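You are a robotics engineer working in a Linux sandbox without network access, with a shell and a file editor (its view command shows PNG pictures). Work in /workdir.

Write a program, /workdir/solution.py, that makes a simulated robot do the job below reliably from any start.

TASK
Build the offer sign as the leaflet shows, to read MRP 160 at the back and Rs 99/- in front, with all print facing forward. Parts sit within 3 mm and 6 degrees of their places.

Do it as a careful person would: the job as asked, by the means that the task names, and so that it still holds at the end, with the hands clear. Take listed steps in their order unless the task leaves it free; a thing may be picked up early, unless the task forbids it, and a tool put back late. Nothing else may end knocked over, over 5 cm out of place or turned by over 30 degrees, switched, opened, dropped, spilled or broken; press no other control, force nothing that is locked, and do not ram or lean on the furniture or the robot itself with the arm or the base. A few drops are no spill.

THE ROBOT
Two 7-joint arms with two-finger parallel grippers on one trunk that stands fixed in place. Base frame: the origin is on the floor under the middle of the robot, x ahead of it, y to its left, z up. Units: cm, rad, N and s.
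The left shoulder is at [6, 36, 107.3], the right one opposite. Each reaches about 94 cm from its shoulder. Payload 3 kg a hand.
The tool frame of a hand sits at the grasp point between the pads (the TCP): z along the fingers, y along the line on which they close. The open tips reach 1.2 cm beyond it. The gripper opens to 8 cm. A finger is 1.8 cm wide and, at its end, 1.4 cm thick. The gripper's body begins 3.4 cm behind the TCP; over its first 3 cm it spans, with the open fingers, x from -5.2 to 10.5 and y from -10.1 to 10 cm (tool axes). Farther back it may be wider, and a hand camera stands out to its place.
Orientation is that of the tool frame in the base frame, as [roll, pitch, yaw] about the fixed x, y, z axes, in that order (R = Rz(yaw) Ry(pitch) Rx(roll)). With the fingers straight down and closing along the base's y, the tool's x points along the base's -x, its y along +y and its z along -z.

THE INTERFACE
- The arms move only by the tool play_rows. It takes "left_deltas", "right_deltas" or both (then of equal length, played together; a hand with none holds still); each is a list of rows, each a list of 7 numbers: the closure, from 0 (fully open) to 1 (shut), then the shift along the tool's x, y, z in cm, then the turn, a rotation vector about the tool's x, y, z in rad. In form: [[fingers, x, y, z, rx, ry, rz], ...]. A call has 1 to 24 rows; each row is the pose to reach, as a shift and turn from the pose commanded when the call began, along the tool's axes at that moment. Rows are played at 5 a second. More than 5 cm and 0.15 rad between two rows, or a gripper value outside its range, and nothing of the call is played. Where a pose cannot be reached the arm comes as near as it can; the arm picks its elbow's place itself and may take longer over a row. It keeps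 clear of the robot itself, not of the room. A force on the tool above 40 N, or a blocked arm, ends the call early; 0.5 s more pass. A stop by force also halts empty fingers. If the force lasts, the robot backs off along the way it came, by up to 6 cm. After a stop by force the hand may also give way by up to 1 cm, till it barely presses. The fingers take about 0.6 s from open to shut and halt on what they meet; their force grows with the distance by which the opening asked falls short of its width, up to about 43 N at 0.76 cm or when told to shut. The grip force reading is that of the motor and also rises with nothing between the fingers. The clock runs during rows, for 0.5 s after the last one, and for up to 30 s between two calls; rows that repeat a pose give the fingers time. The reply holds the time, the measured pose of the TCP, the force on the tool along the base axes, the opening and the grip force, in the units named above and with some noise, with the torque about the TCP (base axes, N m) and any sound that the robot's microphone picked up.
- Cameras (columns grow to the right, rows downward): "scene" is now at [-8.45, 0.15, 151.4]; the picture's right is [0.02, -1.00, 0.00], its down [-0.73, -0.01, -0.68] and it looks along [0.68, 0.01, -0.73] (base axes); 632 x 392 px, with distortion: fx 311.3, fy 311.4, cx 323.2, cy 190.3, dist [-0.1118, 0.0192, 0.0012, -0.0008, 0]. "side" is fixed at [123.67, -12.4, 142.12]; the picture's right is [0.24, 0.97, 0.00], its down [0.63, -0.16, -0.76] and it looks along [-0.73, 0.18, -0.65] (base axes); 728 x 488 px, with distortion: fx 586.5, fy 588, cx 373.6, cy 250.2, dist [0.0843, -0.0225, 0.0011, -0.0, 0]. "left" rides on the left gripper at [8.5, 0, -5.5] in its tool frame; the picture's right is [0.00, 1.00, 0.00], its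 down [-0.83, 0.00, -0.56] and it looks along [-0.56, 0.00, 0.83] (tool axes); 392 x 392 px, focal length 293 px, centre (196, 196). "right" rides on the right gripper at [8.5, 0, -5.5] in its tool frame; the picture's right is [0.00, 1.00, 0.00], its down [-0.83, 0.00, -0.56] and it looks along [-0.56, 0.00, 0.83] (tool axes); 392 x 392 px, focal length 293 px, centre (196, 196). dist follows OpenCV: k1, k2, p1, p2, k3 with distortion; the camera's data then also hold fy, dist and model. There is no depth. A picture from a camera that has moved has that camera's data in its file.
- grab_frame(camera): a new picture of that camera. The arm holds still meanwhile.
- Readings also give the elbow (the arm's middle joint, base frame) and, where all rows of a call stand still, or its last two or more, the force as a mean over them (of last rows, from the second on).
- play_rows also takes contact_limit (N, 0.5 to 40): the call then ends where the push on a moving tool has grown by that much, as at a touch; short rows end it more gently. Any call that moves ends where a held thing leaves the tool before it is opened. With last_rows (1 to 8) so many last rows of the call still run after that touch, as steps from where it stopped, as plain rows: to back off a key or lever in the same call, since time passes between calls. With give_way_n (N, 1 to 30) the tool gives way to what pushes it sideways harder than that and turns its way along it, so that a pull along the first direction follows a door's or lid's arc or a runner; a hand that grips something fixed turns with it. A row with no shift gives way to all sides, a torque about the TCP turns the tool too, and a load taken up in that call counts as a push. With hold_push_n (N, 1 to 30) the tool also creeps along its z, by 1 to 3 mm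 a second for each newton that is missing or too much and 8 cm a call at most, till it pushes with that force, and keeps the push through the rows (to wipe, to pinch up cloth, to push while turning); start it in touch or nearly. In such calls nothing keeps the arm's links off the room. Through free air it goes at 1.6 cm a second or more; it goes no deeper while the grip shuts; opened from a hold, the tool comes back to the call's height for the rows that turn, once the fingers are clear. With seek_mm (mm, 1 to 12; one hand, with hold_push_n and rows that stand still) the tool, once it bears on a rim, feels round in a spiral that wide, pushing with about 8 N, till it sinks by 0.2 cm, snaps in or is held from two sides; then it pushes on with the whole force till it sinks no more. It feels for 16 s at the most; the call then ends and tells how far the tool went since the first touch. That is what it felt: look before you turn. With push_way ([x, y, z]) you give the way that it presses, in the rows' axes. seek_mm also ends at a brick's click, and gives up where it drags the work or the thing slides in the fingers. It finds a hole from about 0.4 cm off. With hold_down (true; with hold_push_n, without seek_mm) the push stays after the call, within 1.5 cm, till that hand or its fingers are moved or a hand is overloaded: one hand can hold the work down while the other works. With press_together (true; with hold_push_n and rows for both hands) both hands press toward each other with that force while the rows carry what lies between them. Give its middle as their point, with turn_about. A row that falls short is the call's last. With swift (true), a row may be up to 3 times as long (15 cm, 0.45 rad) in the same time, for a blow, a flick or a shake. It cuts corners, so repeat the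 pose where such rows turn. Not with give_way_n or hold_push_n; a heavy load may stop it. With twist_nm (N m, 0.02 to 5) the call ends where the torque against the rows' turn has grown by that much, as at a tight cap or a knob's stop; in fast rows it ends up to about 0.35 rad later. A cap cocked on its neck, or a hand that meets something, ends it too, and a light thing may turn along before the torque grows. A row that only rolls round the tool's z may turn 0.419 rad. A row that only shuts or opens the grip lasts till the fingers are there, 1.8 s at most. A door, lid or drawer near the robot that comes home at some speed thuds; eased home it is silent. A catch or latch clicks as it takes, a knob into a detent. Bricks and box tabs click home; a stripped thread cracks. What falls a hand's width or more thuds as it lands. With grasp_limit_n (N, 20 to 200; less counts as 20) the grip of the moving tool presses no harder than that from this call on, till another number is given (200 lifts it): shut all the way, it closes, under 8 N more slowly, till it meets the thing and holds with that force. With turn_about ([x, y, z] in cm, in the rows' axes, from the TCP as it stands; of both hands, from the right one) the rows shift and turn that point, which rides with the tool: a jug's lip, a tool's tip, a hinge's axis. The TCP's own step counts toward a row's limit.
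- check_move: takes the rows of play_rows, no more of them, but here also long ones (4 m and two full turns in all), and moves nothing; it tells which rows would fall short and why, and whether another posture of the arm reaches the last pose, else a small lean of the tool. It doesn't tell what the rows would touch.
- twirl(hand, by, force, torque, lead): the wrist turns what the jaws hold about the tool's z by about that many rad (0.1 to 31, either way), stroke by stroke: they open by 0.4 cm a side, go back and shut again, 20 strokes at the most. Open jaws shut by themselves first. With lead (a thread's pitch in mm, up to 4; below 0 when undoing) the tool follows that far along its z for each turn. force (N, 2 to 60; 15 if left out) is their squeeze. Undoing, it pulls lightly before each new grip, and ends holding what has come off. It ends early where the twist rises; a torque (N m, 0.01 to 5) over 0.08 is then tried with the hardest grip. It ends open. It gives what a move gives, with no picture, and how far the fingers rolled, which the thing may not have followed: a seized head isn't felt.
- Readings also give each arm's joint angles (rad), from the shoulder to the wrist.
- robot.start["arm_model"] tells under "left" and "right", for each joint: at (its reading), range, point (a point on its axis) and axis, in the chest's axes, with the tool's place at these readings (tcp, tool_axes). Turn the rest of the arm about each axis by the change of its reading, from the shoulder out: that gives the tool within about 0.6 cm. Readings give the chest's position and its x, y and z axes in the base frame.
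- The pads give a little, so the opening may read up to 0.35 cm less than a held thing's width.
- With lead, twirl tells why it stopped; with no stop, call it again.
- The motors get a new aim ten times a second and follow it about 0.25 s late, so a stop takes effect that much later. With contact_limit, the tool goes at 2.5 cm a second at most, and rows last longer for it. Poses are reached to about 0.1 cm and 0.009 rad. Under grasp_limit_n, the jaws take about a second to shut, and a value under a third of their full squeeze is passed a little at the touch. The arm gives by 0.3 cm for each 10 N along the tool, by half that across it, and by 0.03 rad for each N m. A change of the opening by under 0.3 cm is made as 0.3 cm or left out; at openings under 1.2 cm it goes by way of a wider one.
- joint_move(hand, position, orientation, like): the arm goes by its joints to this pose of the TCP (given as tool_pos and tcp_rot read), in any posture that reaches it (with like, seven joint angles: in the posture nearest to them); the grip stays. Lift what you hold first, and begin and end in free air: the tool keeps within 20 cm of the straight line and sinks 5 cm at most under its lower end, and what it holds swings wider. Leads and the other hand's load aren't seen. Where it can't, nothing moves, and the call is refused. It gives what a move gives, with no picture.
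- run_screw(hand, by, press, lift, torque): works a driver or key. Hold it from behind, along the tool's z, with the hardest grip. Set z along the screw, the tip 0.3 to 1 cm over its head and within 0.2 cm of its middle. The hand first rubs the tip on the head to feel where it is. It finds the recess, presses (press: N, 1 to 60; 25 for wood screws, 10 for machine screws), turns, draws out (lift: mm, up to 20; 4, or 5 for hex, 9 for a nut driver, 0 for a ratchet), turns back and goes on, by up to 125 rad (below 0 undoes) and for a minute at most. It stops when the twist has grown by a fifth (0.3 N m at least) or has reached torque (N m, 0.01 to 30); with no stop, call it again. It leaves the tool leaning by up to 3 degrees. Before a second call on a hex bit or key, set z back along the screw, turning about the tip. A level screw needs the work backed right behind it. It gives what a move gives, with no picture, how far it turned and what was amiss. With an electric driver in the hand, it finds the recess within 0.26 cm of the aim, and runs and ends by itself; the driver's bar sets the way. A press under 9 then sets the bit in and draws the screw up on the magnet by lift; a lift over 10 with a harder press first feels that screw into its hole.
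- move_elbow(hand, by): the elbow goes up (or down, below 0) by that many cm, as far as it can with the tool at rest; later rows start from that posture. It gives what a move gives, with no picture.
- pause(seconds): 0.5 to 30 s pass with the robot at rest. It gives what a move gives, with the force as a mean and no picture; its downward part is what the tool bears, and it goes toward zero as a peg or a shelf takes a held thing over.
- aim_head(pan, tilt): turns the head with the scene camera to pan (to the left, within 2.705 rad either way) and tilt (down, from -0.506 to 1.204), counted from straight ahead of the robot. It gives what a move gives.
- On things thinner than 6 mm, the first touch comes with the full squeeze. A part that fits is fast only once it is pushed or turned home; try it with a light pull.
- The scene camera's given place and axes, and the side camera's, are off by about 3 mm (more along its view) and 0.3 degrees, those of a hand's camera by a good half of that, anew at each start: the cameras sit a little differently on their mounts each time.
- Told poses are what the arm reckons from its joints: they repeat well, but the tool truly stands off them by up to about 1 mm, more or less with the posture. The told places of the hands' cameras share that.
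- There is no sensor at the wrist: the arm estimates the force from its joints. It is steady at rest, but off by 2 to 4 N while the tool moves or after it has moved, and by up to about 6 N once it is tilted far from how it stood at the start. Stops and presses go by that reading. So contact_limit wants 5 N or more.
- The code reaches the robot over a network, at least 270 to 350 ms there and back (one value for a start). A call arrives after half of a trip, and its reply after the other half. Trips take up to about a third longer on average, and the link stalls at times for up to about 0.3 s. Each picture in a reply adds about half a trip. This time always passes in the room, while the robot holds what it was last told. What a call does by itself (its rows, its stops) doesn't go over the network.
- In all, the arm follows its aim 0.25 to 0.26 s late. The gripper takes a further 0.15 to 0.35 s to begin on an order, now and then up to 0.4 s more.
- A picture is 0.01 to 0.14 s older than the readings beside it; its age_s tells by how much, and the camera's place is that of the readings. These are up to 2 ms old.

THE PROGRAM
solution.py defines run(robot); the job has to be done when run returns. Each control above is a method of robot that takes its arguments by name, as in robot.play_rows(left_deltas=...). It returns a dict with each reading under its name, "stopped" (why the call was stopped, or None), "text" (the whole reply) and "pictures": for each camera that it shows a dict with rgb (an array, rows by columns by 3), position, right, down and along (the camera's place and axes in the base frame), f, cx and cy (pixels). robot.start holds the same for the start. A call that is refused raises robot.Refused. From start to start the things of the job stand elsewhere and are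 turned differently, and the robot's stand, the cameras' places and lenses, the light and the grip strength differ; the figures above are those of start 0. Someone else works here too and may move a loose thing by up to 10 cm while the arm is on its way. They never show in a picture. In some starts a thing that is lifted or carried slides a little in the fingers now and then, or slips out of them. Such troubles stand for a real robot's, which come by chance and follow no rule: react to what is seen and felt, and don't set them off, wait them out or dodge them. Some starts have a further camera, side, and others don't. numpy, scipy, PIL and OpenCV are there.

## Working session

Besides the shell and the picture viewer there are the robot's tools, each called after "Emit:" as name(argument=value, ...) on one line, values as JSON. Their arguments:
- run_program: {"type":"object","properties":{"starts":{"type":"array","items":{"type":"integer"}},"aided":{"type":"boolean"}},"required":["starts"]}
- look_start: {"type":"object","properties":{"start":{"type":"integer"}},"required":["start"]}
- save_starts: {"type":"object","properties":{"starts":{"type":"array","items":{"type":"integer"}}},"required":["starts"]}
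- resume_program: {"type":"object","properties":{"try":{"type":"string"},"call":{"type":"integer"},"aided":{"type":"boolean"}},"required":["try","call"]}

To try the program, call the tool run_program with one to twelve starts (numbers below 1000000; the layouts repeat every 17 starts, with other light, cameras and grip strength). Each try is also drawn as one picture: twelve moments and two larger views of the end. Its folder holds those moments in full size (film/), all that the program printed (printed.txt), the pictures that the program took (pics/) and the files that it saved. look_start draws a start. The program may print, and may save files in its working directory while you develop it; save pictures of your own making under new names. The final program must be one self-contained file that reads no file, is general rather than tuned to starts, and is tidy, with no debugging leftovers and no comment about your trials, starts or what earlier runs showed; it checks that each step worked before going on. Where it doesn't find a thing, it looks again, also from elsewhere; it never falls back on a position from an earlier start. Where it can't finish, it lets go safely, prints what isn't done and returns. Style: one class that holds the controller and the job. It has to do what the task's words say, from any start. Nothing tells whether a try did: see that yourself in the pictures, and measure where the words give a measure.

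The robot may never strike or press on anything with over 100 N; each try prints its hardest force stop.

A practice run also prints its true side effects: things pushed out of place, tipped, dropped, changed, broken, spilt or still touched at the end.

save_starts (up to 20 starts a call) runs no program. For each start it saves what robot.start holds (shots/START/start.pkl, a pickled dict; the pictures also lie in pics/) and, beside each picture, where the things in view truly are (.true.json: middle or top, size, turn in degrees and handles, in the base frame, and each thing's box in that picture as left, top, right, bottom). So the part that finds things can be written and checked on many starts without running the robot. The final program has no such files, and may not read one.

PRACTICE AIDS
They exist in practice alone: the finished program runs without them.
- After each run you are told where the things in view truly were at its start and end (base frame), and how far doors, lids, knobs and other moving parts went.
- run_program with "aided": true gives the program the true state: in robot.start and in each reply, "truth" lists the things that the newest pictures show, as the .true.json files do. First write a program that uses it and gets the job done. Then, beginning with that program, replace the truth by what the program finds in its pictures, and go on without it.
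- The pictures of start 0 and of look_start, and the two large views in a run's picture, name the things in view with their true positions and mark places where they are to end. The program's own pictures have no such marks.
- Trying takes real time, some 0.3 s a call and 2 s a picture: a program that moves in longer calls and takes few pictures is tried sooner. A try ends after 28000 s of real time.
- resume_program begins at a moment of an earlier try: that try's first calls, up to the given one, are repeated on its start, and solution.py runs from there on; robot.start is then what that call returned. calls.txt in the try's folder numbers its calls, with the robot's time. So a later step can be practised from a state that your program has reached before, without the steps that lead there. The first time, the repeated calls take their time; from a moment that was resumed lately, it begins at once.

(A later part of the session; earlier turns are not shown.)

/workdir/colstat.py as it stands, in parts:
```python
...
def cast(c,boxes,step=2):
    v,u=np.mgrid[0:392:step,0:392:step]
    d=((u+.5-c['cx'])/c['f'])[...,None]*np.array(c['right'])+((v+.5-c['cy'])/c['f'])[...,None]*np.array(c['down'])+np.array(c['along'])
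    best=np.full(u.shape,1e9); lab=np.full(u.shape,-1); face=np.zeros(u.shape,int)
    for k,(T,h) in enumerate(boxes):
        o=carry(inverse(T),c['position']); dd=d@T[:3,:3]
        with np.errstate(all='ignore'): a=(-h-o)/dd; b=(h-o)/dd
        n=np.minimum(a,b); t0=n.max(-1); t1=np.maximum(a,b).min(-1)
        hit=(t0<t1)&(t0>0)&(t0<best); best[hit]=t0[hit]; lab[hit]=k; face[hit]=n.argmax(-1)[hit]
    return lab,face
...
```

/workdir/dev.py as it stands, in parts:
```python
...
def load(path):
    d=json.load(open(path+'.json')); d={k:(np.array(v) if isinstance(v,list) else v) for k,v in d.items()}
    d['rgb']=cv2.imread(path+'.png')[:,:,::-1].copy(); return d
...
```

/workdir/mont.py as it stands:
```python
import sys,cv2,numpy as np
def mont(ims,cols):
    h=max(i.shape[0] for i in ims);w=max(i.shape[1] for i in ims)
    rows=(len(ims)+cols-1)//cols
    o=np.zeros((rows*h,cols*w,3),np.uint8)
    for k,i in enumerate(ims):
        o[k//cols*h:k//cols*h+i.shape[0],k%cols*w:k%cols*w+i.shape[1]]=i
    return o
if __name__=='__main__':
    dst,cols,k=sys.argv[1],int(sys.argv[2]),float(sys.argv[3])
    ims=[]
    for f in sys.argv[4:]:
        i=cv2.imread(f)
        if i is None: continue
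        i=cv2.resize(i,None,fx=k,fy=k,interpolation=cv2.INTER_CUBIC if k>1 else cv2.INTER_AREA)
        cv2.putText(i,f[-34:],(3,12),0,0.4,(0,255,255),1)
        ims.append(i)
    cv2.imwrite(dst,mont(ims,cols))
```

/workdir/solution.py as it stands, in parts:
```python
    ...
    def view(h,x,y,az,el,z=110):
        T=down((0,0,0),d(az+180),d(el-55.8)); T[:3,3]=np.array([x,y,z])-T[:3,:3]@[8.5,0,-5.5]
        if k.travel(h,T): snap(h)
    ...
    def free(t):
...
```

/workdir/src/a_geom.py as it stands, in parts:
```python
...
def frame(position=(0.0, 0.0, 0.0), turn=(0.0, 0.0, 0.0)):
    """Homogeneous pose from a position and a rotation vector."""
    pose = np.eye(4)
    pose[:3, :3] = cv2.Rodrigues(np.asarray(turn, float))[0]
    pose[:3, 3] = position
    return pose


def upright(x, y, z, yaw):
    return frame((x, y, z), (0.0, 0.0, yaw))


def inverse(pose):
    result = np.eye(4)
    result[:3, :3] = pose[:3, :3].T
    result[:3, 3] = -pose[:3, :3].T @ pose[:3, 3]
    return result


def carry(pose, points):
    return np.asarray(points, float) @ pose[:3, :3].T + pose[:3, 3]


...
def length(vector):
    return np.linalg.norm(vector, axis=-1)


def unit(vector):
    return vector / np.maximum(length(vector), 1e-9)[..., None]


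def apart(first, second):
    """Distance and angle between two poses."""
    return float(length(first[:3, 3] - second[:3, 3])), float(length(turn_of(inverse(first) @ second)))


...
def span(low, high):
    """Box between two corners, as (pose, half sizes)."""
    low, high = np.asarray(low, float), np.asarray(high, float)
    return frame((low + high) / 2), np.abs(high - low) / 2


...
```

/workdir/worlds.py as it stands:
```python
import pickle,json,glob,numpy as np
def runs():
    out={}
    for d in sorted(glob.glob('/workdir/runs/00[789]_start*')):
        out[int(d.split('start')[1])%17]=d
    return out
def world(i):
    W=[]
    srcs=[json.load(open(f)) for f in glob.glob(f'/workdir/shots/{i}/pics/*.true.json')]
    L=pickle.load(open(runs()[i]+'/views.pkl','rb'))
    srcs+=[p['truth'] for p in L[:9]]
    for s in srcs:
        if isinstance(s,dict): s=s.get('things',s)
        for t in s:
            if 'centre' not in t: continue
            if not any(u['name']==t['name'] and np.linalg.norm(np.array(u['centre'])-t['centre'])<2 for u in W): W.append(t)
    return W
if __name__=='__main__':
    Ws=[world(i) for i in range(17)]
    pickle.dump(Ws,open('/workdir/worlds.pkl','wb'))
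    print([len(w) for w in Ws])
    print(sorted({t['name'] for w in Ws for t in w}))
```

View /workdir/v/a.png

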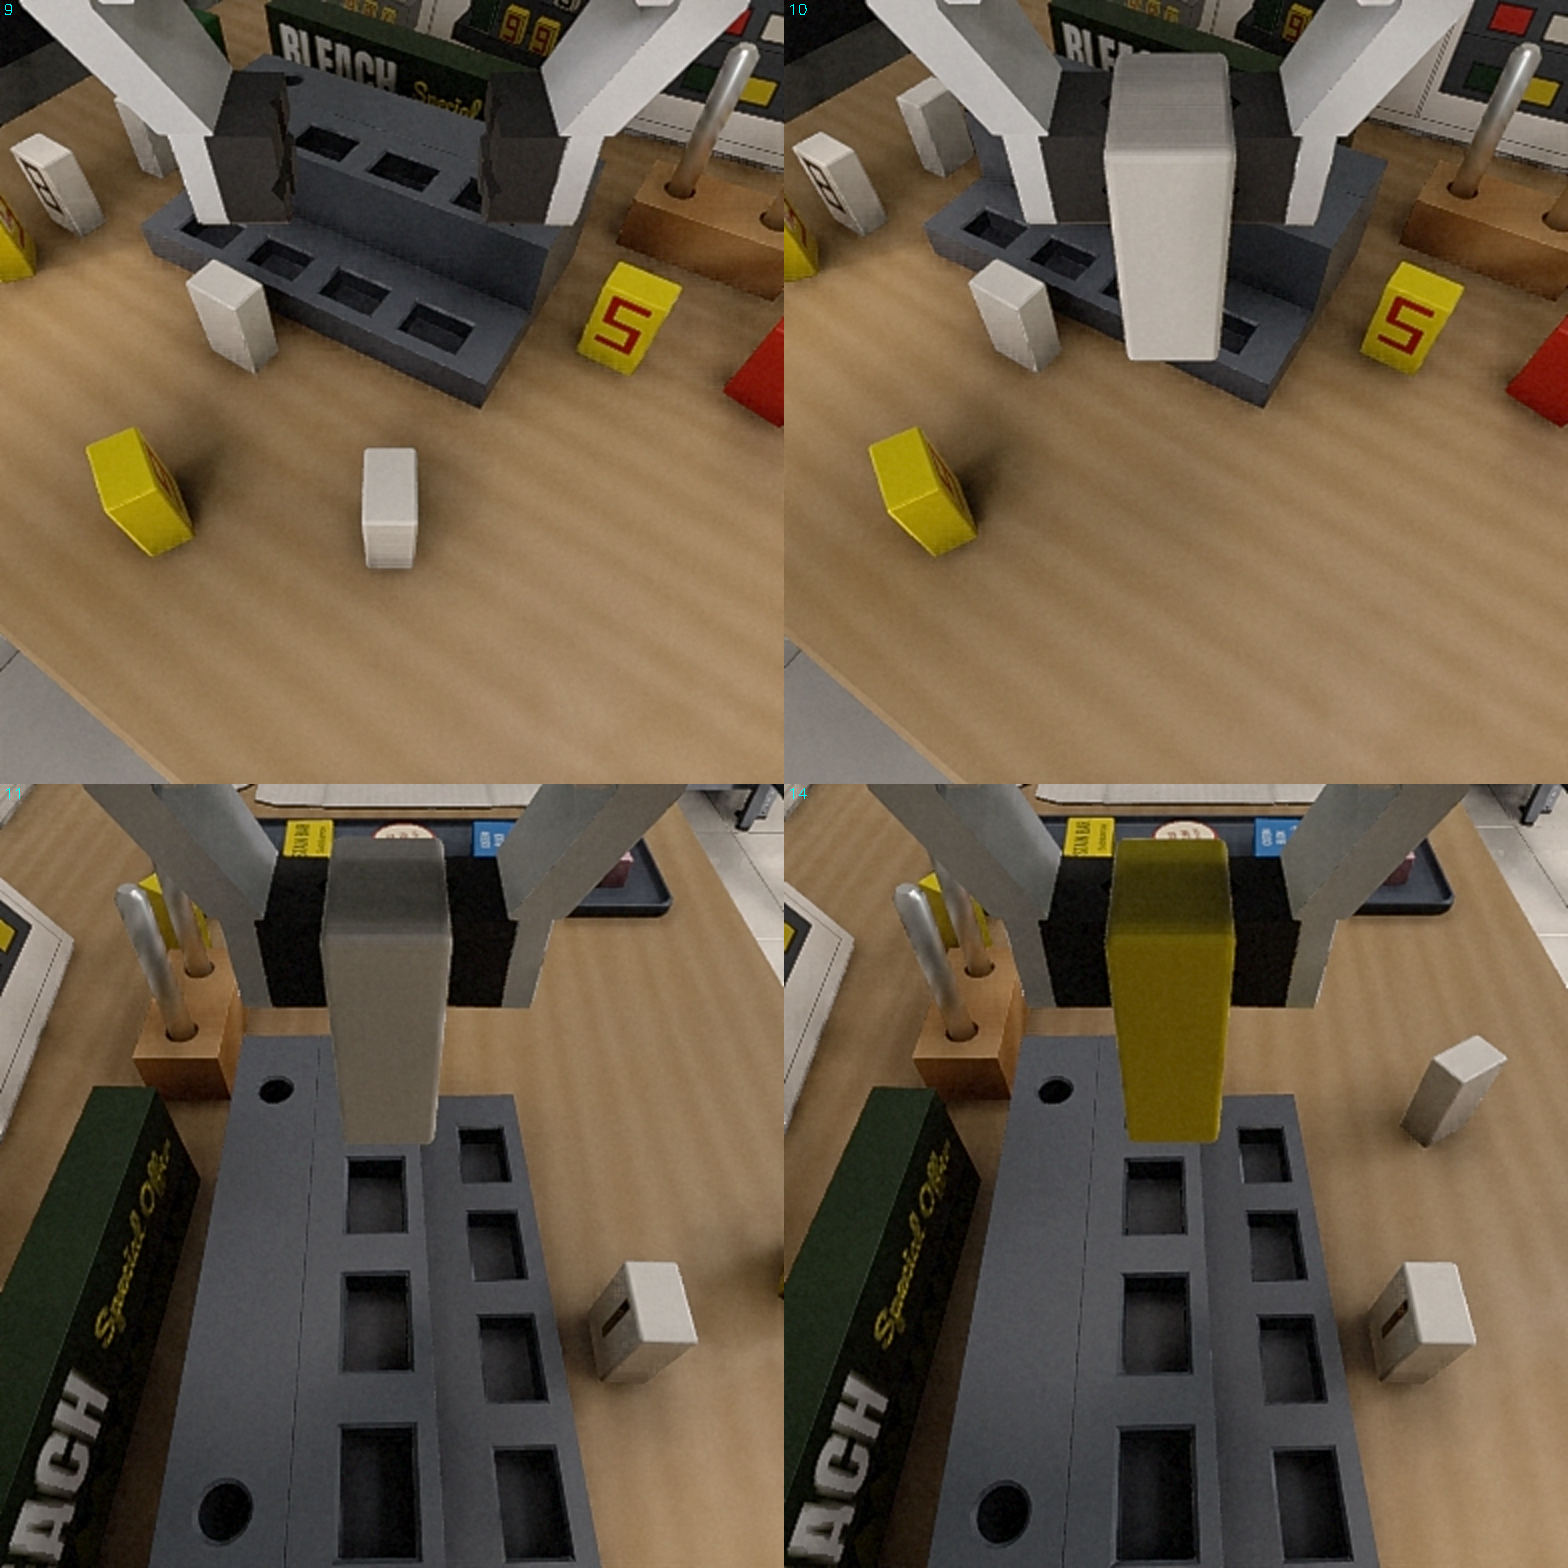

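View /workdir/v/b.png

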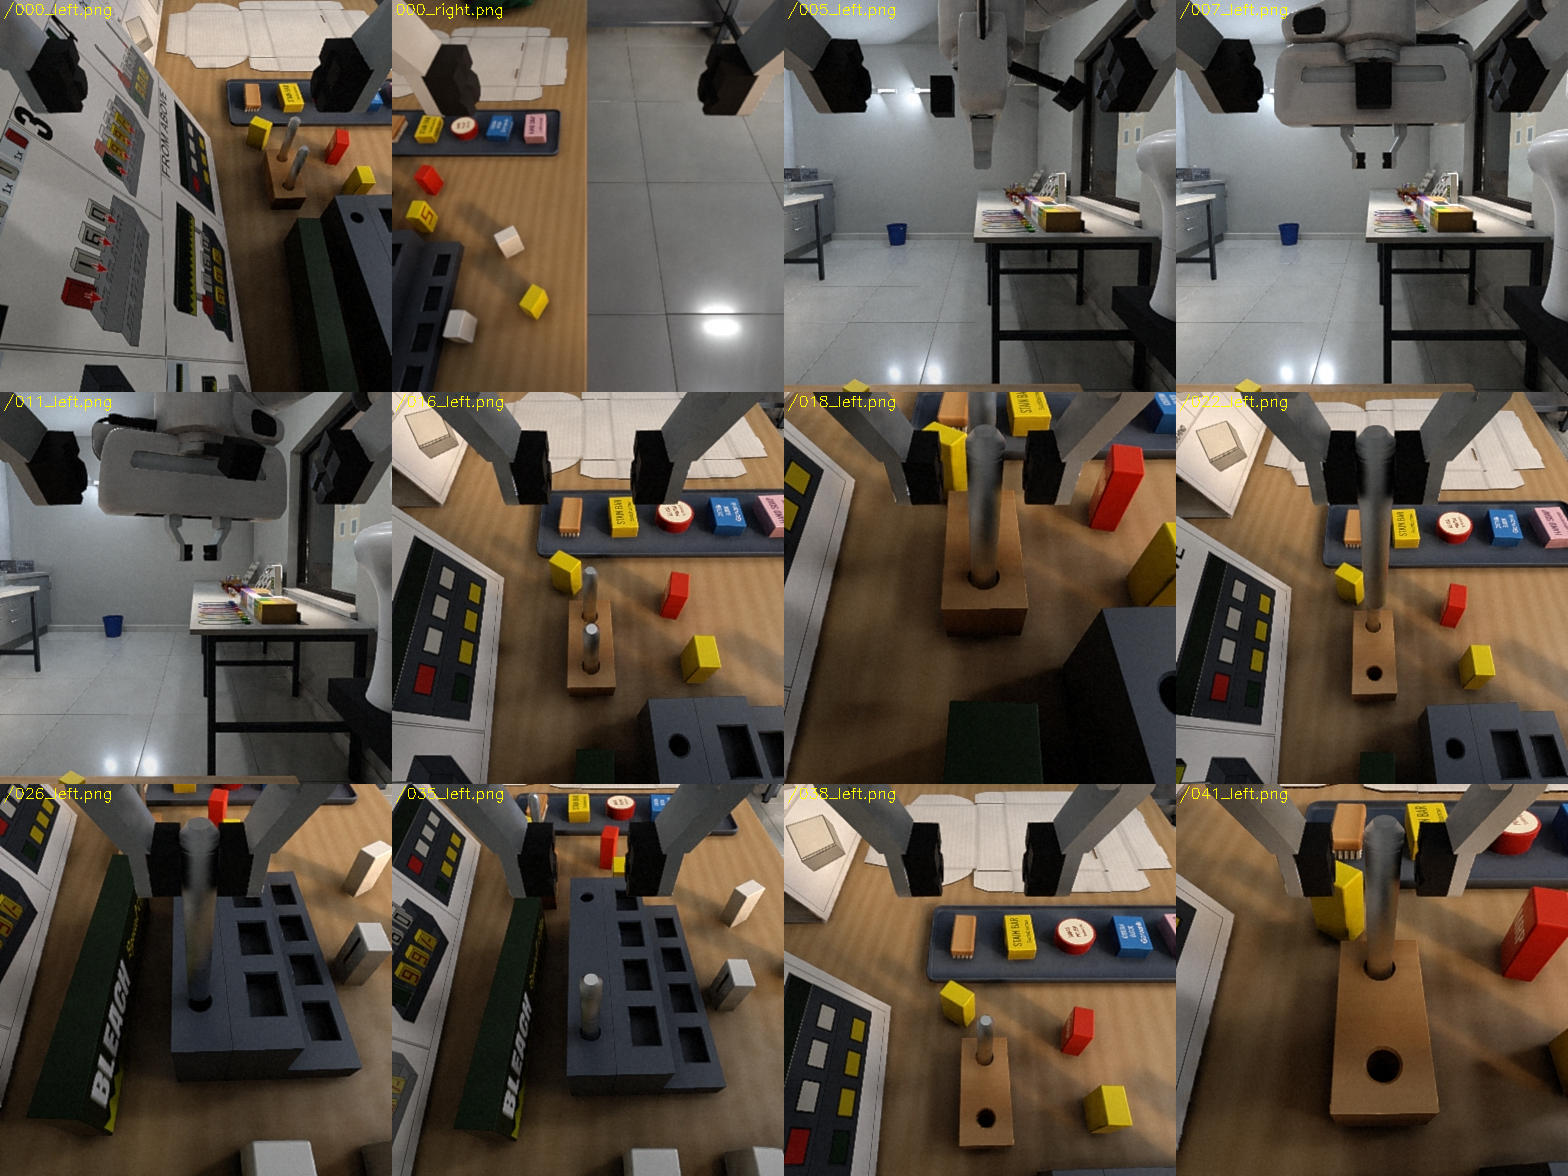

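```bash
cd /workdir && cat > src/b_shapes.py <<'E'


def edge_points(points, first, second, radius, crease=1.0):
    """Rows of [axis of the rounding, the normals of both faces, radius, weight where both faces show]."""
    points = np.atleast_2d(points)
    first, second = np.broadcast_to(first, points.shape), np.broadcast_to(second, points.shape)
    core = points - radius * (first + second) / (1 + (first * second).sum(1, keepdims=True))
    return np.column_stack([core, first, second, np.full(len(points), radius), np.full(len(points), crease)])


def spaced(low, high, spacing):
    return np.linspace(low + 0.3, high - 0.3, max(2, round((high - low) / spacing)))


def box_edges(low, high, radius, spacing):
    rows, axes = [], np.eye(3)
    for along, side_a, side_b in itertools.product(range(3), (-1, 1), (-1, 1)):
        a, b = (along + 1) % 3, (along + 2) % 3
        corner = axes[a] * (high if side_a > 0 else low)[a] + axes[b] * (high if side_b > 0 else low)[b]
        points = corner + np.outer(spaced(low[along], high[along], spacing), axes[along])
        rows.append(edge_points(points, side_a * axes[a], side_b * axes[b], radius, 0.5))
    return np.vstack(rows)


def socket_edges(centre, half):
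    rows, axes = [], np.eye(3)
    for across, side in itertools.product((0, 1), (-1, 1)):
        run = spaced(-half[1 - across], half[1 - across], 0.5)
        points = centre + side * half[across] * axes[across] + np.outer(run, axes[1 - across])
        rows.append(edge_points(points, UP, -side * axes[across], 0.1))
    return np.vstack(rows)


def spokes(count, phase=0.0):
    angles = (np.arange(count) + phase) * 2 * np.pi / count
    return np.column_stack([np.cos(angles), np.sin(angles), np.zeros(count)])


def hole_edges(centre, radius):
    return edge_points(centre + radius * spokes(12), UP, -spokes(12), 0.1)


def base_edges():
    back = box_edges((-10, RISER, -2.9), (10, 5.9, 2.9), 0.0, 0.8)
    front = box_edges((-10, -5.9, -2.9), (10, RISER, -0.9), 0.0, 0.8)
    steps = np.vstack([back, front])
    steps = steps[(np.abs(steps[:, 1] - RISER) > 0.01) | (steps[:, 2] > -0.91)]
    sockets = [socket_edges(np.array([x, y, top]), (1.475, 0.975)) for y, top in ROWS for x in COLUMNS]
    return np.vstack([steps, *sockets, *(hole_edges(np.array([x, HOLE_Y, 2.9]), 0.68) for x in HOLES_X)])


def post_edges():
    rims = [edge_points(0.6 * spokes(20) + end * 4.75 * UP, end * UP, spokes(20), 0.15) for end in (-1, 1)]
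    flanks = [edge_points(0.6 / np.cos(np.pi / 8) * spokes(8, 0.5) + z * UP, spokes(8), spokes(8, 1), 0.6, 0.0)
              for z in spaced(-4.75, 4.75, 0.6)]
    return np.vstack(rims + flanks)


def shape(half, edges=None, boxes=None):
    half = np.array(half)
    return SimpleNamespace(half=half, boxes=boxes or [span(-half, half)], edges=edges)


# The base, about its middle: y and top of the back and the front row, x of the sockets, the post holes.
ROWS = ((0.45, 2.9), (-4.25, -0.9))
COLUMNS = (-6.6, -2.2, 2.2, 6.6)
RISER, HOLE_Y, HOLES_X = -1.15, 4.25, (-7.0, 7.0)
BOARD = frame(turn=(np.arctan2(26.5, 19.3), 0, 0))

SHAPES = {
    "block": shape((1.4, 0.9, 2.3), box_edges((-1.4, -0.9, -2.3), (1.4, 0.9, 2.3), 0.12, 0.4)),
    "post": shape((0.6, 0.6, 4.75), post_edges()),
    "header": shape((10, 1.2, 3.1), box_edges((-10, -1.2, -3.1), (10, 1.2, 3.1), 0.05, 0.5)),
    "holder": shape((2, 4.2, 1.5), np.vstack([box_edges((-2, -4.2, -1.5), (2, 4.2, 1.5), 0.0, 0.5),
                                              *(hole_edges(np.array([0, y, 1.5]), 0.75) for y in (-2.4, 2.4))])),
    "base": shape((10, 5.9, 2.9), base_edges(),
                  [span((-10, RISER, -2.9), (10, 5.9, 2.9)), span((-10, -5.9, -2.9), (10, RISER, -0.9))]),
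    "leaflet": shape((21, 9.65, 13.25), boxes=[(BOARD, np.array([21, 16.4, 0.3]))]),
}

# Print as strokes (x1, z1, x2, z2, width) on the front face, about the part's middle.
BARS = {"a": (-0.7, 1.75, 0.7, 1.75), "b": (0.7, 1.75, 0.7, 0.45), "c": (0.7, 0.45, 0.7, -0.85),
        "d": (-0.7, -0.85, 0.7, -0.85), "e": (-0.7, -0.85, -0.7, 0.45), "f": (-0.7, 0.45, -0.7, 1.75),
        "g": (-0.7, 0.45, 0.7, 0.45)}
PRINTS = {digit: [(*BARS[bar], 0.3) for bar in bars]
          for digit, bars in (("0", "abcdef"), ("5", "afgcd"), ("6", "afgcde"), ("8", "abcdefg"), ("9", "abcdfg"))}
PRINTS.update({
    "1": [(0, 1.75, 0, -0.85, 0.3)],
    "/-": [(-0.95, -0.7, -0.15, 1.7, 0.3), (0.25, 0.4, 0.95, 0.4, 0.28)],
    "MRP": [(x, 0.45, x, 0.85, 0.8) for x in (-0.7, -0.35, 0.0, 0.35, 0.7)],
    "Rs": [(-0.5, -0.05, -0.5, 0.9, 0.65), (0.5, -0.1, 0.5, 0.4, 0.6)],
    "BLEACH": [(-8.0, 0.8, -1.3, 0.8, 2.7), (-10, -2.6, 10, -2.6, 1.6)],
})
LABELS = {("block", "red"): ("MRP",), ("block", "green"): ("Rs",), ("block", "white"): ("0", "1", "6", "8"),
          ("block", "yellow"): ("5", "9", "/-"), ("header", "green"): ("BLEACH",)}
HALF_TURNS = [frame(turn=np.pi * axis) for axis in (np.zeros(3), *np.eye(3))]


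def thing(kind, pose, colour=None):
    return SimpleNamespace(kind=kind, pose=pose, colour=colour, label=None, shape=SHAPES[kind])


def boxes_of(things):
    return [(item.pose @ pose, half) for item in things for pose, half in item.shape.boxes]


def finger_boxes(opening):
    """Both fingers in the tool frame: the pad, the slanted neck and the root."""
    boxes = []
    for side in (-1, 1):
        inner = opening / 2
        neck = frame((0, side * (inner + 1.62), -1.4), (side * 0.55, 0, 0))
        boxes += [span((-0.9, side * inner, -0.5), (0.9, side * (inner + 1.4), 1.2)),
                  (neck, np.array([1.0, 0.35, 1.05])),
                  span((-1.05, side * (inner + 1.3), -3.4), (1.05, side * (inner + 2.65), -2.1))]
    return boxes
E
cat > src/c_vision.py <<'E'


def colour_masks(rgb):
    """Pixels by colour, judged against the wood of the table in the same picture."""
    logs = np.log(cv2.GaussianBlur(rgb, (0, 0), 0.7) + 4)
    red, blue, level = logs[..., 0] - logs[..., 1], logs[..., 2] - logs[..., 1], logs[..., 1]
    wood = (red > 0.03) & (red < 0.45) & (blue < -0.18) & (blue > -0.8) & (level > 3)
    for _ in range(2):
        if wood.sum() < 200:
            break
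        red, blue, level = (plane - np.median(plane[wood]) for plane in (red, blue, level))
        wood = (np.abs(red) < 0.06) & (np.abs(blue) < 0.1)
    tint = red + 0.58 * blue
    grey = (np.abs(tint) < 0.14) & (blue > 0.16)
    bright = level - 2 * (blue - 0.35) > -0.1
    yellow = (blue < -0.45) & (tint < -0.3) & (red > -0.25) & (level > -1.2)
    masks = {"wood": (np.abs(tint) < 0.14) & (blue < 0.14), "grey": grey, "white": grey & bright,
             "slate": grey & ~bright, "yellow": yellow, "red": (red > 0.5) & (tint > 0.35),
             "green": (tint < -0.22) & (red < -0.15) & ~yellow}
    return {name: mask.astype(np.float32) for name, mask in masks.items()}


def picture_of(data, camera, fingers=()):
    """A picture free of distortion, with the camera's pose, the colour masks and the fingers in view."""
    lens = np.array([[data["f"], 0, data["cx"] - 0.5], [0, data.get("fy", data["f"]), data["cy"] - 0.5], [0, 0, 1]])
    rgb = np.asarray(data["rgb"], np.float32)
    if data.get("dist") is not None:
        rgb = cv2.undistort(rgb, lens, np.array(data["dist"], float))
    pose = frame(data["position"])
    pose[:3, :3] = Rotation.from_matrix(np.column_stack([data["right"], data["down"], data["along"]])).as_matrix()
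    picture = SimpleNamespace(camera=camera, pose=pose, lens=lens, rgb=rgb, masks=colour_masks(rgb),
                              fingers=list(fingers), free=np.ones(rgb.shape[:2], np.float32))
    for box, half in fingers:
        corners = project(picture, carry(box, CORNERS * (half + 0.1)))
        cv2.fillConvexPoly(picture.free, cv2.convexHull(corners.round().astype(np.int32)), 0)
    return picture


CORNERS = np.array(list(itertools.product((-1, 1), repeat=3)))


def project(picture, points):
    local = carry(inverse(picture.pose), points) @ picture.lens.T
    return local[..., :2] / np.maximum(local[..., 2:], 0.5)


def sample(image, pixels):
    pixels = np.asarray(pixels, np.float32)
    return cv2.remap(image, pixels[..., 0], pixels[..., 1], cv2.INTER_LINEAR, borderMode=cv2.BORDER_REPLICATE)


def in_frame(picture, pixels, border=3):
    return ((pixels > border) & (pixels < np.array(picture.rgb.shape[1::-1]) - 1 - border)).all(-1)


def hidden(eye, points, boxes, grown=0.0):
    """Which points lie behind one of the boxes, seen from the eye."""
    result = np.zeros(points.shape[:-1], bool)
    for pose, half in boxes:
        start = carry(inverse(pose), eye)
        rays = (points - eye) @ pose[:3, :3] + 1e-9
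        first, second = (-half - grown - start) / rays, (half + grown - start) / rays
        enter, leave = np.minimum(first, second).max(-1), np.maximum(first, second).min(-1)
        result |= (enter < leave) & (enter < 1) & (leave > 0)
    return result


# The map of the work area: its corner, its cell and its number of cells along x and y.
MAP_CORNER, MAP_CELL, MAP_SIZE = np.array([16.0, -36.0]), 0.25, (352, 352)


def votes(pictures, colour, height):
    """For each map cell at this height: the share of pictures that show the colour there, and how many see it."""
    cells = np.array([[MAP_CELL, 0, MAP_CORNER[0]], [0, MAP_CELL, MAP_CORNER[1]], [0, 0, height], [0, 0, 1]])
    shown, seen = np.zeros(MAP_SIZE[::-1], np.float32), np.zeros(MAP_SIZE[::-1], np.float32)
    columns, rows = np.arange(MAP_SIZE[0]), np.arange(MAP_SIZE[1])[:, None]
    for picture in pictures:
        warp = picture.lens @ inverse(picture.pose)[:3] @ cells
        ahead = warp[2, 0] * columns + warp[2, 1] * rows + warp[2, 2] > 1
        for total, image in ((shown, picture.masks[colour] * picture.free), (seen, picture.free)):
            total += ahead * cv2.warpPerspective(image, warp, MAP_SIZE, flags=cv2.INTER_LINEAR | cv2.WARP_INVERSE_MAP)
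    return shown / np.maximum(seen, 0.5), seen


def table_height(pictures):
    """The height at which the pictures agree best on where the wood is."""
    heights, disagreement = np.arange(60.0, 90.0, 0.5), []
    for height in heights:
        share, seen = votes(pictures, "wood", height)
        weight = np.maximum(seen - 1, 0)
        disagreement.append((share * (1 - share) * weight).sum() / (share * weight).sum())
    return float(heights[np.argmin(disagreement)])


def stencil(yaw, filled, empty, reach):
    """Filter that gives the mean over the filled rectangles (x1, y1, x2, y2) less that over the empty ones."""
    steps = np.arange(-round(reach / MAP_CELL), round(reach / MAP_CELL) + 1) * MAP_CELL
    x = np.cos(yaw) * steps + np.sin(yaw) * steps[:, None]
    y = np.cos(yaw) * steps[:, None] - np.sin(yaw) * steps
    kernel = np.zeros(x.shape)
    for rectangles, sign in ((filled, 1), (empty, -1)):
        for x1, y1, x2, y2 in rectangles:
            cover = np.clip(np.minimum(np.minimum(x - x1, x2 - x), np.minimum(y - y1, y2 - y)) / MAP_CELL + 0.5, 0, 1)
            kernel += sign * cover / cover.sum() / len(rectangles)
    return kernel.astype(np.float32)


def top_stencil(half_x, half_y, gap=0.15, rim=0.6):
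    """Filled and empty rectangles for a flat top that stands free."""
    x, y = half_x + gap, half_y + gap
    return ([(gap - half_x, gap - half_y, half_x - gap, half_y - gap)],
            [(-x, y, x, y + rim), (-x, -y - rim, x, -y), (x, -y, x + rim, y), (-x - rim, -y, -x, y)])


def search(layers, yaws, least, spacing, most=8):
    """Best places (score, x, y, yaw) for layers of (map, filled, empty), at least the spacing apart."""
    best, turn = np.full(MAP_SIZE[::-1], -9.0), np.zeros(MAP_SIZE[::-1])
    for yaw in yaws:
        score = np.mean([cv2.filter2D(plane, -1, stencil(yaw, filled, empty, 1.42 * np.abs(filled + empty).max()),
                                      borderType=cv2.BORDER_CONSTANT) for plane, filled, empty in layers], 0)
        turn[score > best] = yaw
        best = np.maximum(best, score)
    found = []
    while len(found) < most and best.max() > least:
        row, column = np.unravel_index(best.argmax(), best.shape)
        found.append((best[row, column], *(MAP_CORNER + MAP_CELL * np.array([column, row])), turn[row, column]))
        cv2.circle(best, (int(column), int(row)), round(spacing / MAP_CELL), -9.0, -1)
    return found


def solid(pictures, colour, height):
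    """Map of the cells that nearly all pictures show in this colour."""
    share, seen = votes(pictures, colour, height)
    return (np.clip((share - 0.45) / 0.45, 0, 1) * (seen > 1.5)).astype(np.float32)


def outline(item, picture, others):
    """The visible edge points of a thing: where they are, their pixels, the normals there and their weights."""
    edges, eye = item.shape.edges, carry(inverse(item.pose), picture.pose[:3, 3])
    sight = unit(eye - edges[:, :3])
    facing = np.column_stack([(edges[:, 3:6] * sight).sum(1), (edges[:, 6:9] * sight).sum(1)]) > 0
    tangent, middle = unit(np.cross(edges[:, 3:6], edges[:, 6:9])), unit(edges[:, 3:6] + edges[:, 6:9])
    aside = unit(np.cross(tangent, sight))
    aside *= np.sign((aside * middle).sum(1, keepdims=True))
    crease = facing.all(1)
    local = edges[:, :3] + edges[:, 9:10] * np.where(crease[:, None], middle, aside)
    weights = np.where(crease, edges[:, 10], 1.0)
    points = carry(item.pose, local)
    pixels = project(picture, points)
    keep = facing.any(1) & (weights > 0) & in_frame(picture, pixels) & (np.abs((tangent * sight).sum(1)) < 0.97)
    keep[keep] = ~(hidden(eye, local[keep], item.shape.boxes, -0.25)
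                   | hidden(picture.pose[:3, 3], points[keep], picture.fingers)
                   | hidden(picture.pose[:3, 3], points[keep], others, 0.05))
    run = unit(project(picture, points[keep] + 0.01 * tangent[keep] @ item.pose[:3, :3].T) - pixels[keep])
    return points[keep], pixels[keep], run[:, ::-1] * (1, -1), weights[keep]


def edge_terms(item, pictures, others, pivot, reach):
    """Edge strength across each outline point, and the pixels it moves by per twist of the pivot or the camera."""
    offsets, terms = np.arange(-reach, reach + 0.25, 0.5), []
    for index, picture in enumerate(pictures):
        points, pixels, normals, weights = outline(item, picture, others)
        if len(points) < 4:
            continue
        line = pixels[:, None] + np.arange(-reach - 1, reach + 1.25, 0.5)[:, None] * normals[:, None]
        run = normals[:, None, ::-1] * (1, -1)
        colours = np.mean([sample(picture.rgb, line + step * run) for step in (-1.5, -0.5, 0.5, 1.5)], 0)
        change = length(colours[:, 4:] + colours[:, 3:-1] - colours[:, 1:-3] - colours[:, :-4]) / 2
        strength = change / (length(colours[:, 2:-2]).mean(1, keepdims=True) + 60)
        local = carry(inverse(picture.pose), points)
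        scale = picture.lens[0, 0] / local[:, 2:]
        slope = scale * np.column_stack([normals, -(normals * local[:, :2]).sum(1) / local[:, 2]])
        turned = slope @ picture.pose[:3, :3].T @ pivot[:3, :3]
        terms.append((strength, np.hstack([turned, np.cross(carry(inverse(pivot), points), turned)]),
                      -np.hstack([slope, np.cross(local, slope)]), weights, scale[:, 0], np.full(len(points), index)))
    if not terms:
        return None
    names = ("strength", "by_thing", "by_camera", "weights", "scale", "picture")
    return SimpleNamespace(offsets=offsets, **{name: np.concatenate(part) for name, part in zip(names, zip(*terms))})


def nearest_edges(terms, width):
    """Offset of the likeliest edge from each outline point, and the weight of that measurement."""
    strength = terms.strength
    inner = strength[:, 1:-1]
    peaks = (inner >= strength[:, :-2]) & (inner > strength[:, 2:]) & (inner > 0.035)
    merit = peaks * np.sqrt(inner) * np.exp(-0.5 * (terms.offsets[1:-1] / width) ** 2)
    rows, best = np.arange(len(inner)), merit.argmax(1) + 1
    before, at, after = strength[rows, best - 1], strength[rows, best], strength[rows, best + 1]
    offsets = terms.offsets[best] + 0.25 * np.clip((after - before) / np.maximum(2 * at - before - after, 1e-6), -1, 1)
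    spread = 0.5 + 0.015 * terms.scale
    weights = (merit.max(1) > 0) * terms.weights * np.minimum(at / 0.15, 1) / (1 + (offsets / width) ** 2) ** 2
    return offsets, weights / spread ** 2


def twisted(pose, pivot, twist):
    return pivot @ frame(twist[:3], twist[3:]) @ inverse(pivot) @ pose


def align(item, pictures, others, spread, pivot=None):
    """Fit a thing's pose to the edges in the pictures, within the spread of a twist about the pivot.

    Returns the share of its outline that then lies on edges; 0 if too little of it shows."""
    start, spread = item.pose, np.array(spread, float)
    pivot = frame(start[:3, 3]) if pivot is None else pivot
    terms = edge_terms(item, pictures, others, pivot, 1)
    if terms is None:
        return 0.0
    reach = int(np.clip(2.5 * np.percentile(length(terms.by_thing * spread), 90), 3, 24))
    terms = edge_terms(item, pictures, others, pivot, reach)
    merit = np.sqrt(np.minimum(terms.strength, 0.4)) * terms.weights[:, None]
    some = np.arange(0, len(merit), len(merit) // 400 + 1)
    random, twist = np.random.default_rng(0), np.zeros(6)
    for scatter in (1.2, 0.5, 0.25, 0.1):
        tries = np.vstack([twist, twist + scatter * spread * random.normal(size=(1500, 6))])
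        columns = np.clip(np.rint(2 * (tries @ terms.by_thing[some].T + reach)), 0, 4 * reach).astype(int)
        twist = tries[np.argmax(merit[some, columns].mean(1) - 0.003 * ((tries / spread) ** 2).sum(1))]
    for width in (2.0, 1.5, 1.0, 1.0, 1.0):
        item.pose = twisted(start, pivot, twist)
        terms = edge_terms(item, pictures, others, pivot, 4)
        if terms is None:
            return 0.0
        offsets, weights = nearest_edges(terms, width)
        weighted = terms.by_thing.T * weights / 4
        twist = twist + np.linalg.solve(weighted @ terms.by_thing + np.diag(spread ** -2),
                                        weighted @ offsets - twist / spread ** 2)
    item.pose = twisted(start, pivot, twist)
    on_edge = (weights > 0) & (np.abs(offsets) < 0.8 + 0.03 * terms.scale)
    return float((on_edge * terms.weights).sum() / max(terms.weights.sum(), 12))


def calibrate(things, pictures):
    """Fit the hand cameras' mounts, the table's height and the things that stand on it together.

    Moves the pictures and the things, and returns the correction of each mount and the rise of the table."""
    count = 13 + 3 * len(things)
    prior = np.array([0.12] * 3 + [0.002] * 3)
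    prior = np.concatenate([prior, prior, [3.0], np.tile([3.0, 3.0, 1.0], len(things))]) ** -2
    mounts, total = {hand: np.eye(4) for hand in HANDS}, np.zeros(count)
    sides = np.array([HANDS.index(picture.camera) for picture in pictures])
    for width in (3.0, 3.0, 2.0, 2.0, 1.5, 1.0, 1.0, 1.0):
        normal, pull = np.diag(prior), -prior * total
        for index, item in enumerate(things):
            others = boxes_of(other for other in things if other is not item)
            terms = edge_terms(item, pictures, others, frame(item.pose[:3, 3]), 7)
            if terms is None:
                continue
            offsets, weights = nearest_edges(terms, width)
            slopes = np.zeros((len(offsets), count))
            for side in (0, 1):
                slopes[:, 6 * side:6 * side + 6] = terms.by_camera * (sides[terms.picture] == side)[:, None]
            slopes[:, [13 + 3 * index, 14 + 3 * index, 12, 15 + 3 * index]] = terms.by_thing[:, [0, 1, 2, 5]]
            normal += slopes.T * weights / 30 @ slopes
            pull += slopes.T * weights / 30 @ offsets
        step = np.linalg.solve(normal, pull)
        total += step
        for hand, twist in zip(HANDS, step[:12].reshape(2, 6)):
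            change = frame(twist[:3], twist[3:])
            mounts[hand] = mounts[hand] @ change
            for picture in pictures:
                picture.pose = picture.pose @ change if picture.camera == hand else picture.pose
        for item, (x, y, yaw) in zip(things, step[13:].reshape(-1, 3)):
            item.pose = twisted(item.pose, frame(item.pose[:3, 3]), np.array([x, y, step[12], 0, 0, yaw]))
    return mounts, float(total[12])
E
cat > build.py <<'E'
import glob,sys
src=''.join(open(f).read() for f in sorted(glob.glob('/workdir/src/*.py')))
open('/workdir/lib.py','w').write(src)
if 'sol' in sys.argv: open('/workdir/solution.py','w').write(src)
E
cat > data.py <<'E'
import pickle
from lib import *
from worlds import runs
np.set_printoptions(precision=2,suppress=True,linewidth=200)
Ws=pickle.load(open('/workdir/worlds.pkl','rb'))
def toolpose(st,h):
    T=frame(st[h+'_tool_pos']); T[:3,:3]=Rotation.from_euler('xyz',st[h+'_tcp_rot']).as_matrix(); return T
def pic(p):
    h=p['camera']; f=[]
    if h in HANDS: T=toolpose(p['state'],h); f=[(T@a,b) for a,b in finger_boxes(p['state'][h+'_opening'])]
    q=picture_of(p,h,f); q.raw=p; return q
def views(i): return [pic(p) for p in pickle.load(open(runs()[i]+'/views.pkl','rb'))]
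def tpose(t): return upright(*t['centre'],np.radians(t['yaw']))
def truth(i,name): return [t for t in Ws[i] if name in t['name']]
def draw(p,things,k=2,flip=True):
    im=cv2.resize((255*(np.clip(p.rgb,0,255)/255)**.7).astype(np.uint8),None,fx=k,fy=k,interpolation=cv2.INTER_CUBIC)
    for it in things:
        if it.shape.edges is None:
            for T,h in boxes_of([it]):
                c=(project(p,carry(T,CORNERS*h))+.5)*k
                for a in range(8):
                    for b in (1,2,4):
                        if not a&b: cv2.line(im,tuple(c[a].astype(int)),tuple(c[a|b].astype(int)),(255,0,255),1)
            continue
        _,px,_,w=outline(it,p,boxes_of(o for o in things if o is not it))
        for (u,v),x in zip((px+.5)*k-.5,w): cv2.circle(im,(int(round(u*4)),int(round(v*4))),3,(0,255,255) if x==1 else (255,0,255),-1,cv2.LINE_AA,2)
    return im[::-1,::-1].copy() if flip and p.camera in HANDS else im
def save(path,im): cv2.imwrite(path,np.ascontiguousarray(im[:,:,::-1]))
E
python3 build.py && cat > t1.py <<'E'
from data import *
from mont import mont
import time,sys
ims=[]
for i in range(17):
    V=views(i); P=V[1:9]; t0=time.time()
    h=table_height(P); t1=time.time()
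    L=[(solid(P,'slate',h+5.8),)+tuple([[(a,b+2.375,c,d+2.375) for a,b,c,d in r] for r in top_stencil(10,3.525,0.4,1.2)]),(solid(P,'slate',h+2),)+top_stencil(10,5.9,0.4,1.2)]
    f=search(L,np.radians(np.arange(0,360,5)),0.2,8,3); t2=time.time()
    t=truth(i,'base')[0]
    print(i,h,np.array(f[0]),[round(g[0],2) for g in f[1:]],'err',(np.array(f[0][1:3])-t['centre'][:2]),round((np.degrees(f[0][3])-t['yaw']+180)%360-180,1),'%.1f %.1f'%(t1-t0,t2-t1))
    if i in(0,2,9):
        for c,z in(('wood',74),('slate',79.8),('white',78.6),('green',80.2),('grey',84.1)):
            m=solid(P,c,z); ims.append(np.repeat((m.T[::-1,::-1]*255).astype(np.uint8)[...,None],3,2)); ims[-1][0]=ims[-1][:,0]=128
save('v/a.png',mont(ims,5))
E
python3 t1.py
```

```text
0 75.0 [ 0.81 62.5   2.    5.24] [np.float64(0.44), np.float64(0.34)] err [ 0.3 -0.1] -3.0 1.4 0.9
1 75.0 [ 0.87 50.25  5.75  4.45] [np.float64(0.35), np.float64(0.34)] err [ 0.05 -0.25] 2.0 1.0 0.9
2 75.0 [ 0.85 63.5   7.75  0.  ] [np.float64(0.49), np.float64(0.45)] err [-0.1  -0.15] -1.0 1.2 0.9
3 75.0 [ 0.81 61.25 10.5   0.  ] [np.float64(0.44), np.float64(0.41)] err [-0.15 -0.1 ] 2.0 1.1 0.9
4 75.5 [ 0.8 63.5  2.5  0. ] [np.float64(0.43), np.float64(0.39)] err [-0.1  0.1] 2.0 0.8 0.9
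5 75.5 [ 0.77 62.5   5.5   6.2 ] [np.float64(0.44), np.float64(0.43)] err [ 0.  -0.4] 0.0 0.8 0.8
6 75.0 [ 0.83 58.    7.    0.  ] [np.float64(0.5), np.float64(0.37)] err [ 0.2 -0.1] 0.0 0.7 0.9
7 75.0 [ 0.81 62.5   2.5   0.  ] [np.float64(0.48), np.float64(0.36)] err [ 0.3 -0.1] 1.0 0.7 0.8
8 75.0 [ 0.82 57.75  3.    0.  ] [np.float64(0.54), np.float64(0.35)] err [0.15 0.2 ] 0.0 0.7 0.8
9 75.0 [ 0.79 52.75  2.    0.  ] [np.float64(0.34), np.float64(0.32)] err [-0.05 -0.1 ] 0.0 0.7 0.8
10 75.5 [ 0.81 62.75  2.    0.  ] [np.float64(0.5), np.float64(0.43)] err [-0.05 -0.1 ] 0.0 0.6 0.8
11 75.0 [ 0.83 57.5   2.25  0.  ] [np.float64(0.5), np.float64(0.43)] err [-0.3   0.15] 0.0 0.6 0.8
12 75.0 [ 0.7  53.5  -7.25  1.83] [np.float64(0.34), np.float64(0.28)] err [-0.2   0.25] 2.0 0.6 0.8
13 74.5 [ 0.79 51.5   0.75  0.  ] [np.float64(0.36), np.float64(0.35)] err [0.   0.25] 1.0 0.7 0.8
14 75.0 [ 0.84 62.75  7.    0.  ] [np.float64(0.48), np.float64(0.42)] err [-0.05 -0.1 ] 0.0 0.6 0.8
15 75.5 [ 0.81 63.5   7.    3.05] [np.float64(0.48), np.float64(0.47)] err [ 0.  -0.5] 0.0 0.7 0.8
16 75.5 [ 0.79 63.25  2.75  6.2 ] [np.float64(0.49), np.float64(0.35)] err [-0.05  0.05] -1.0 0.7 0.9
```

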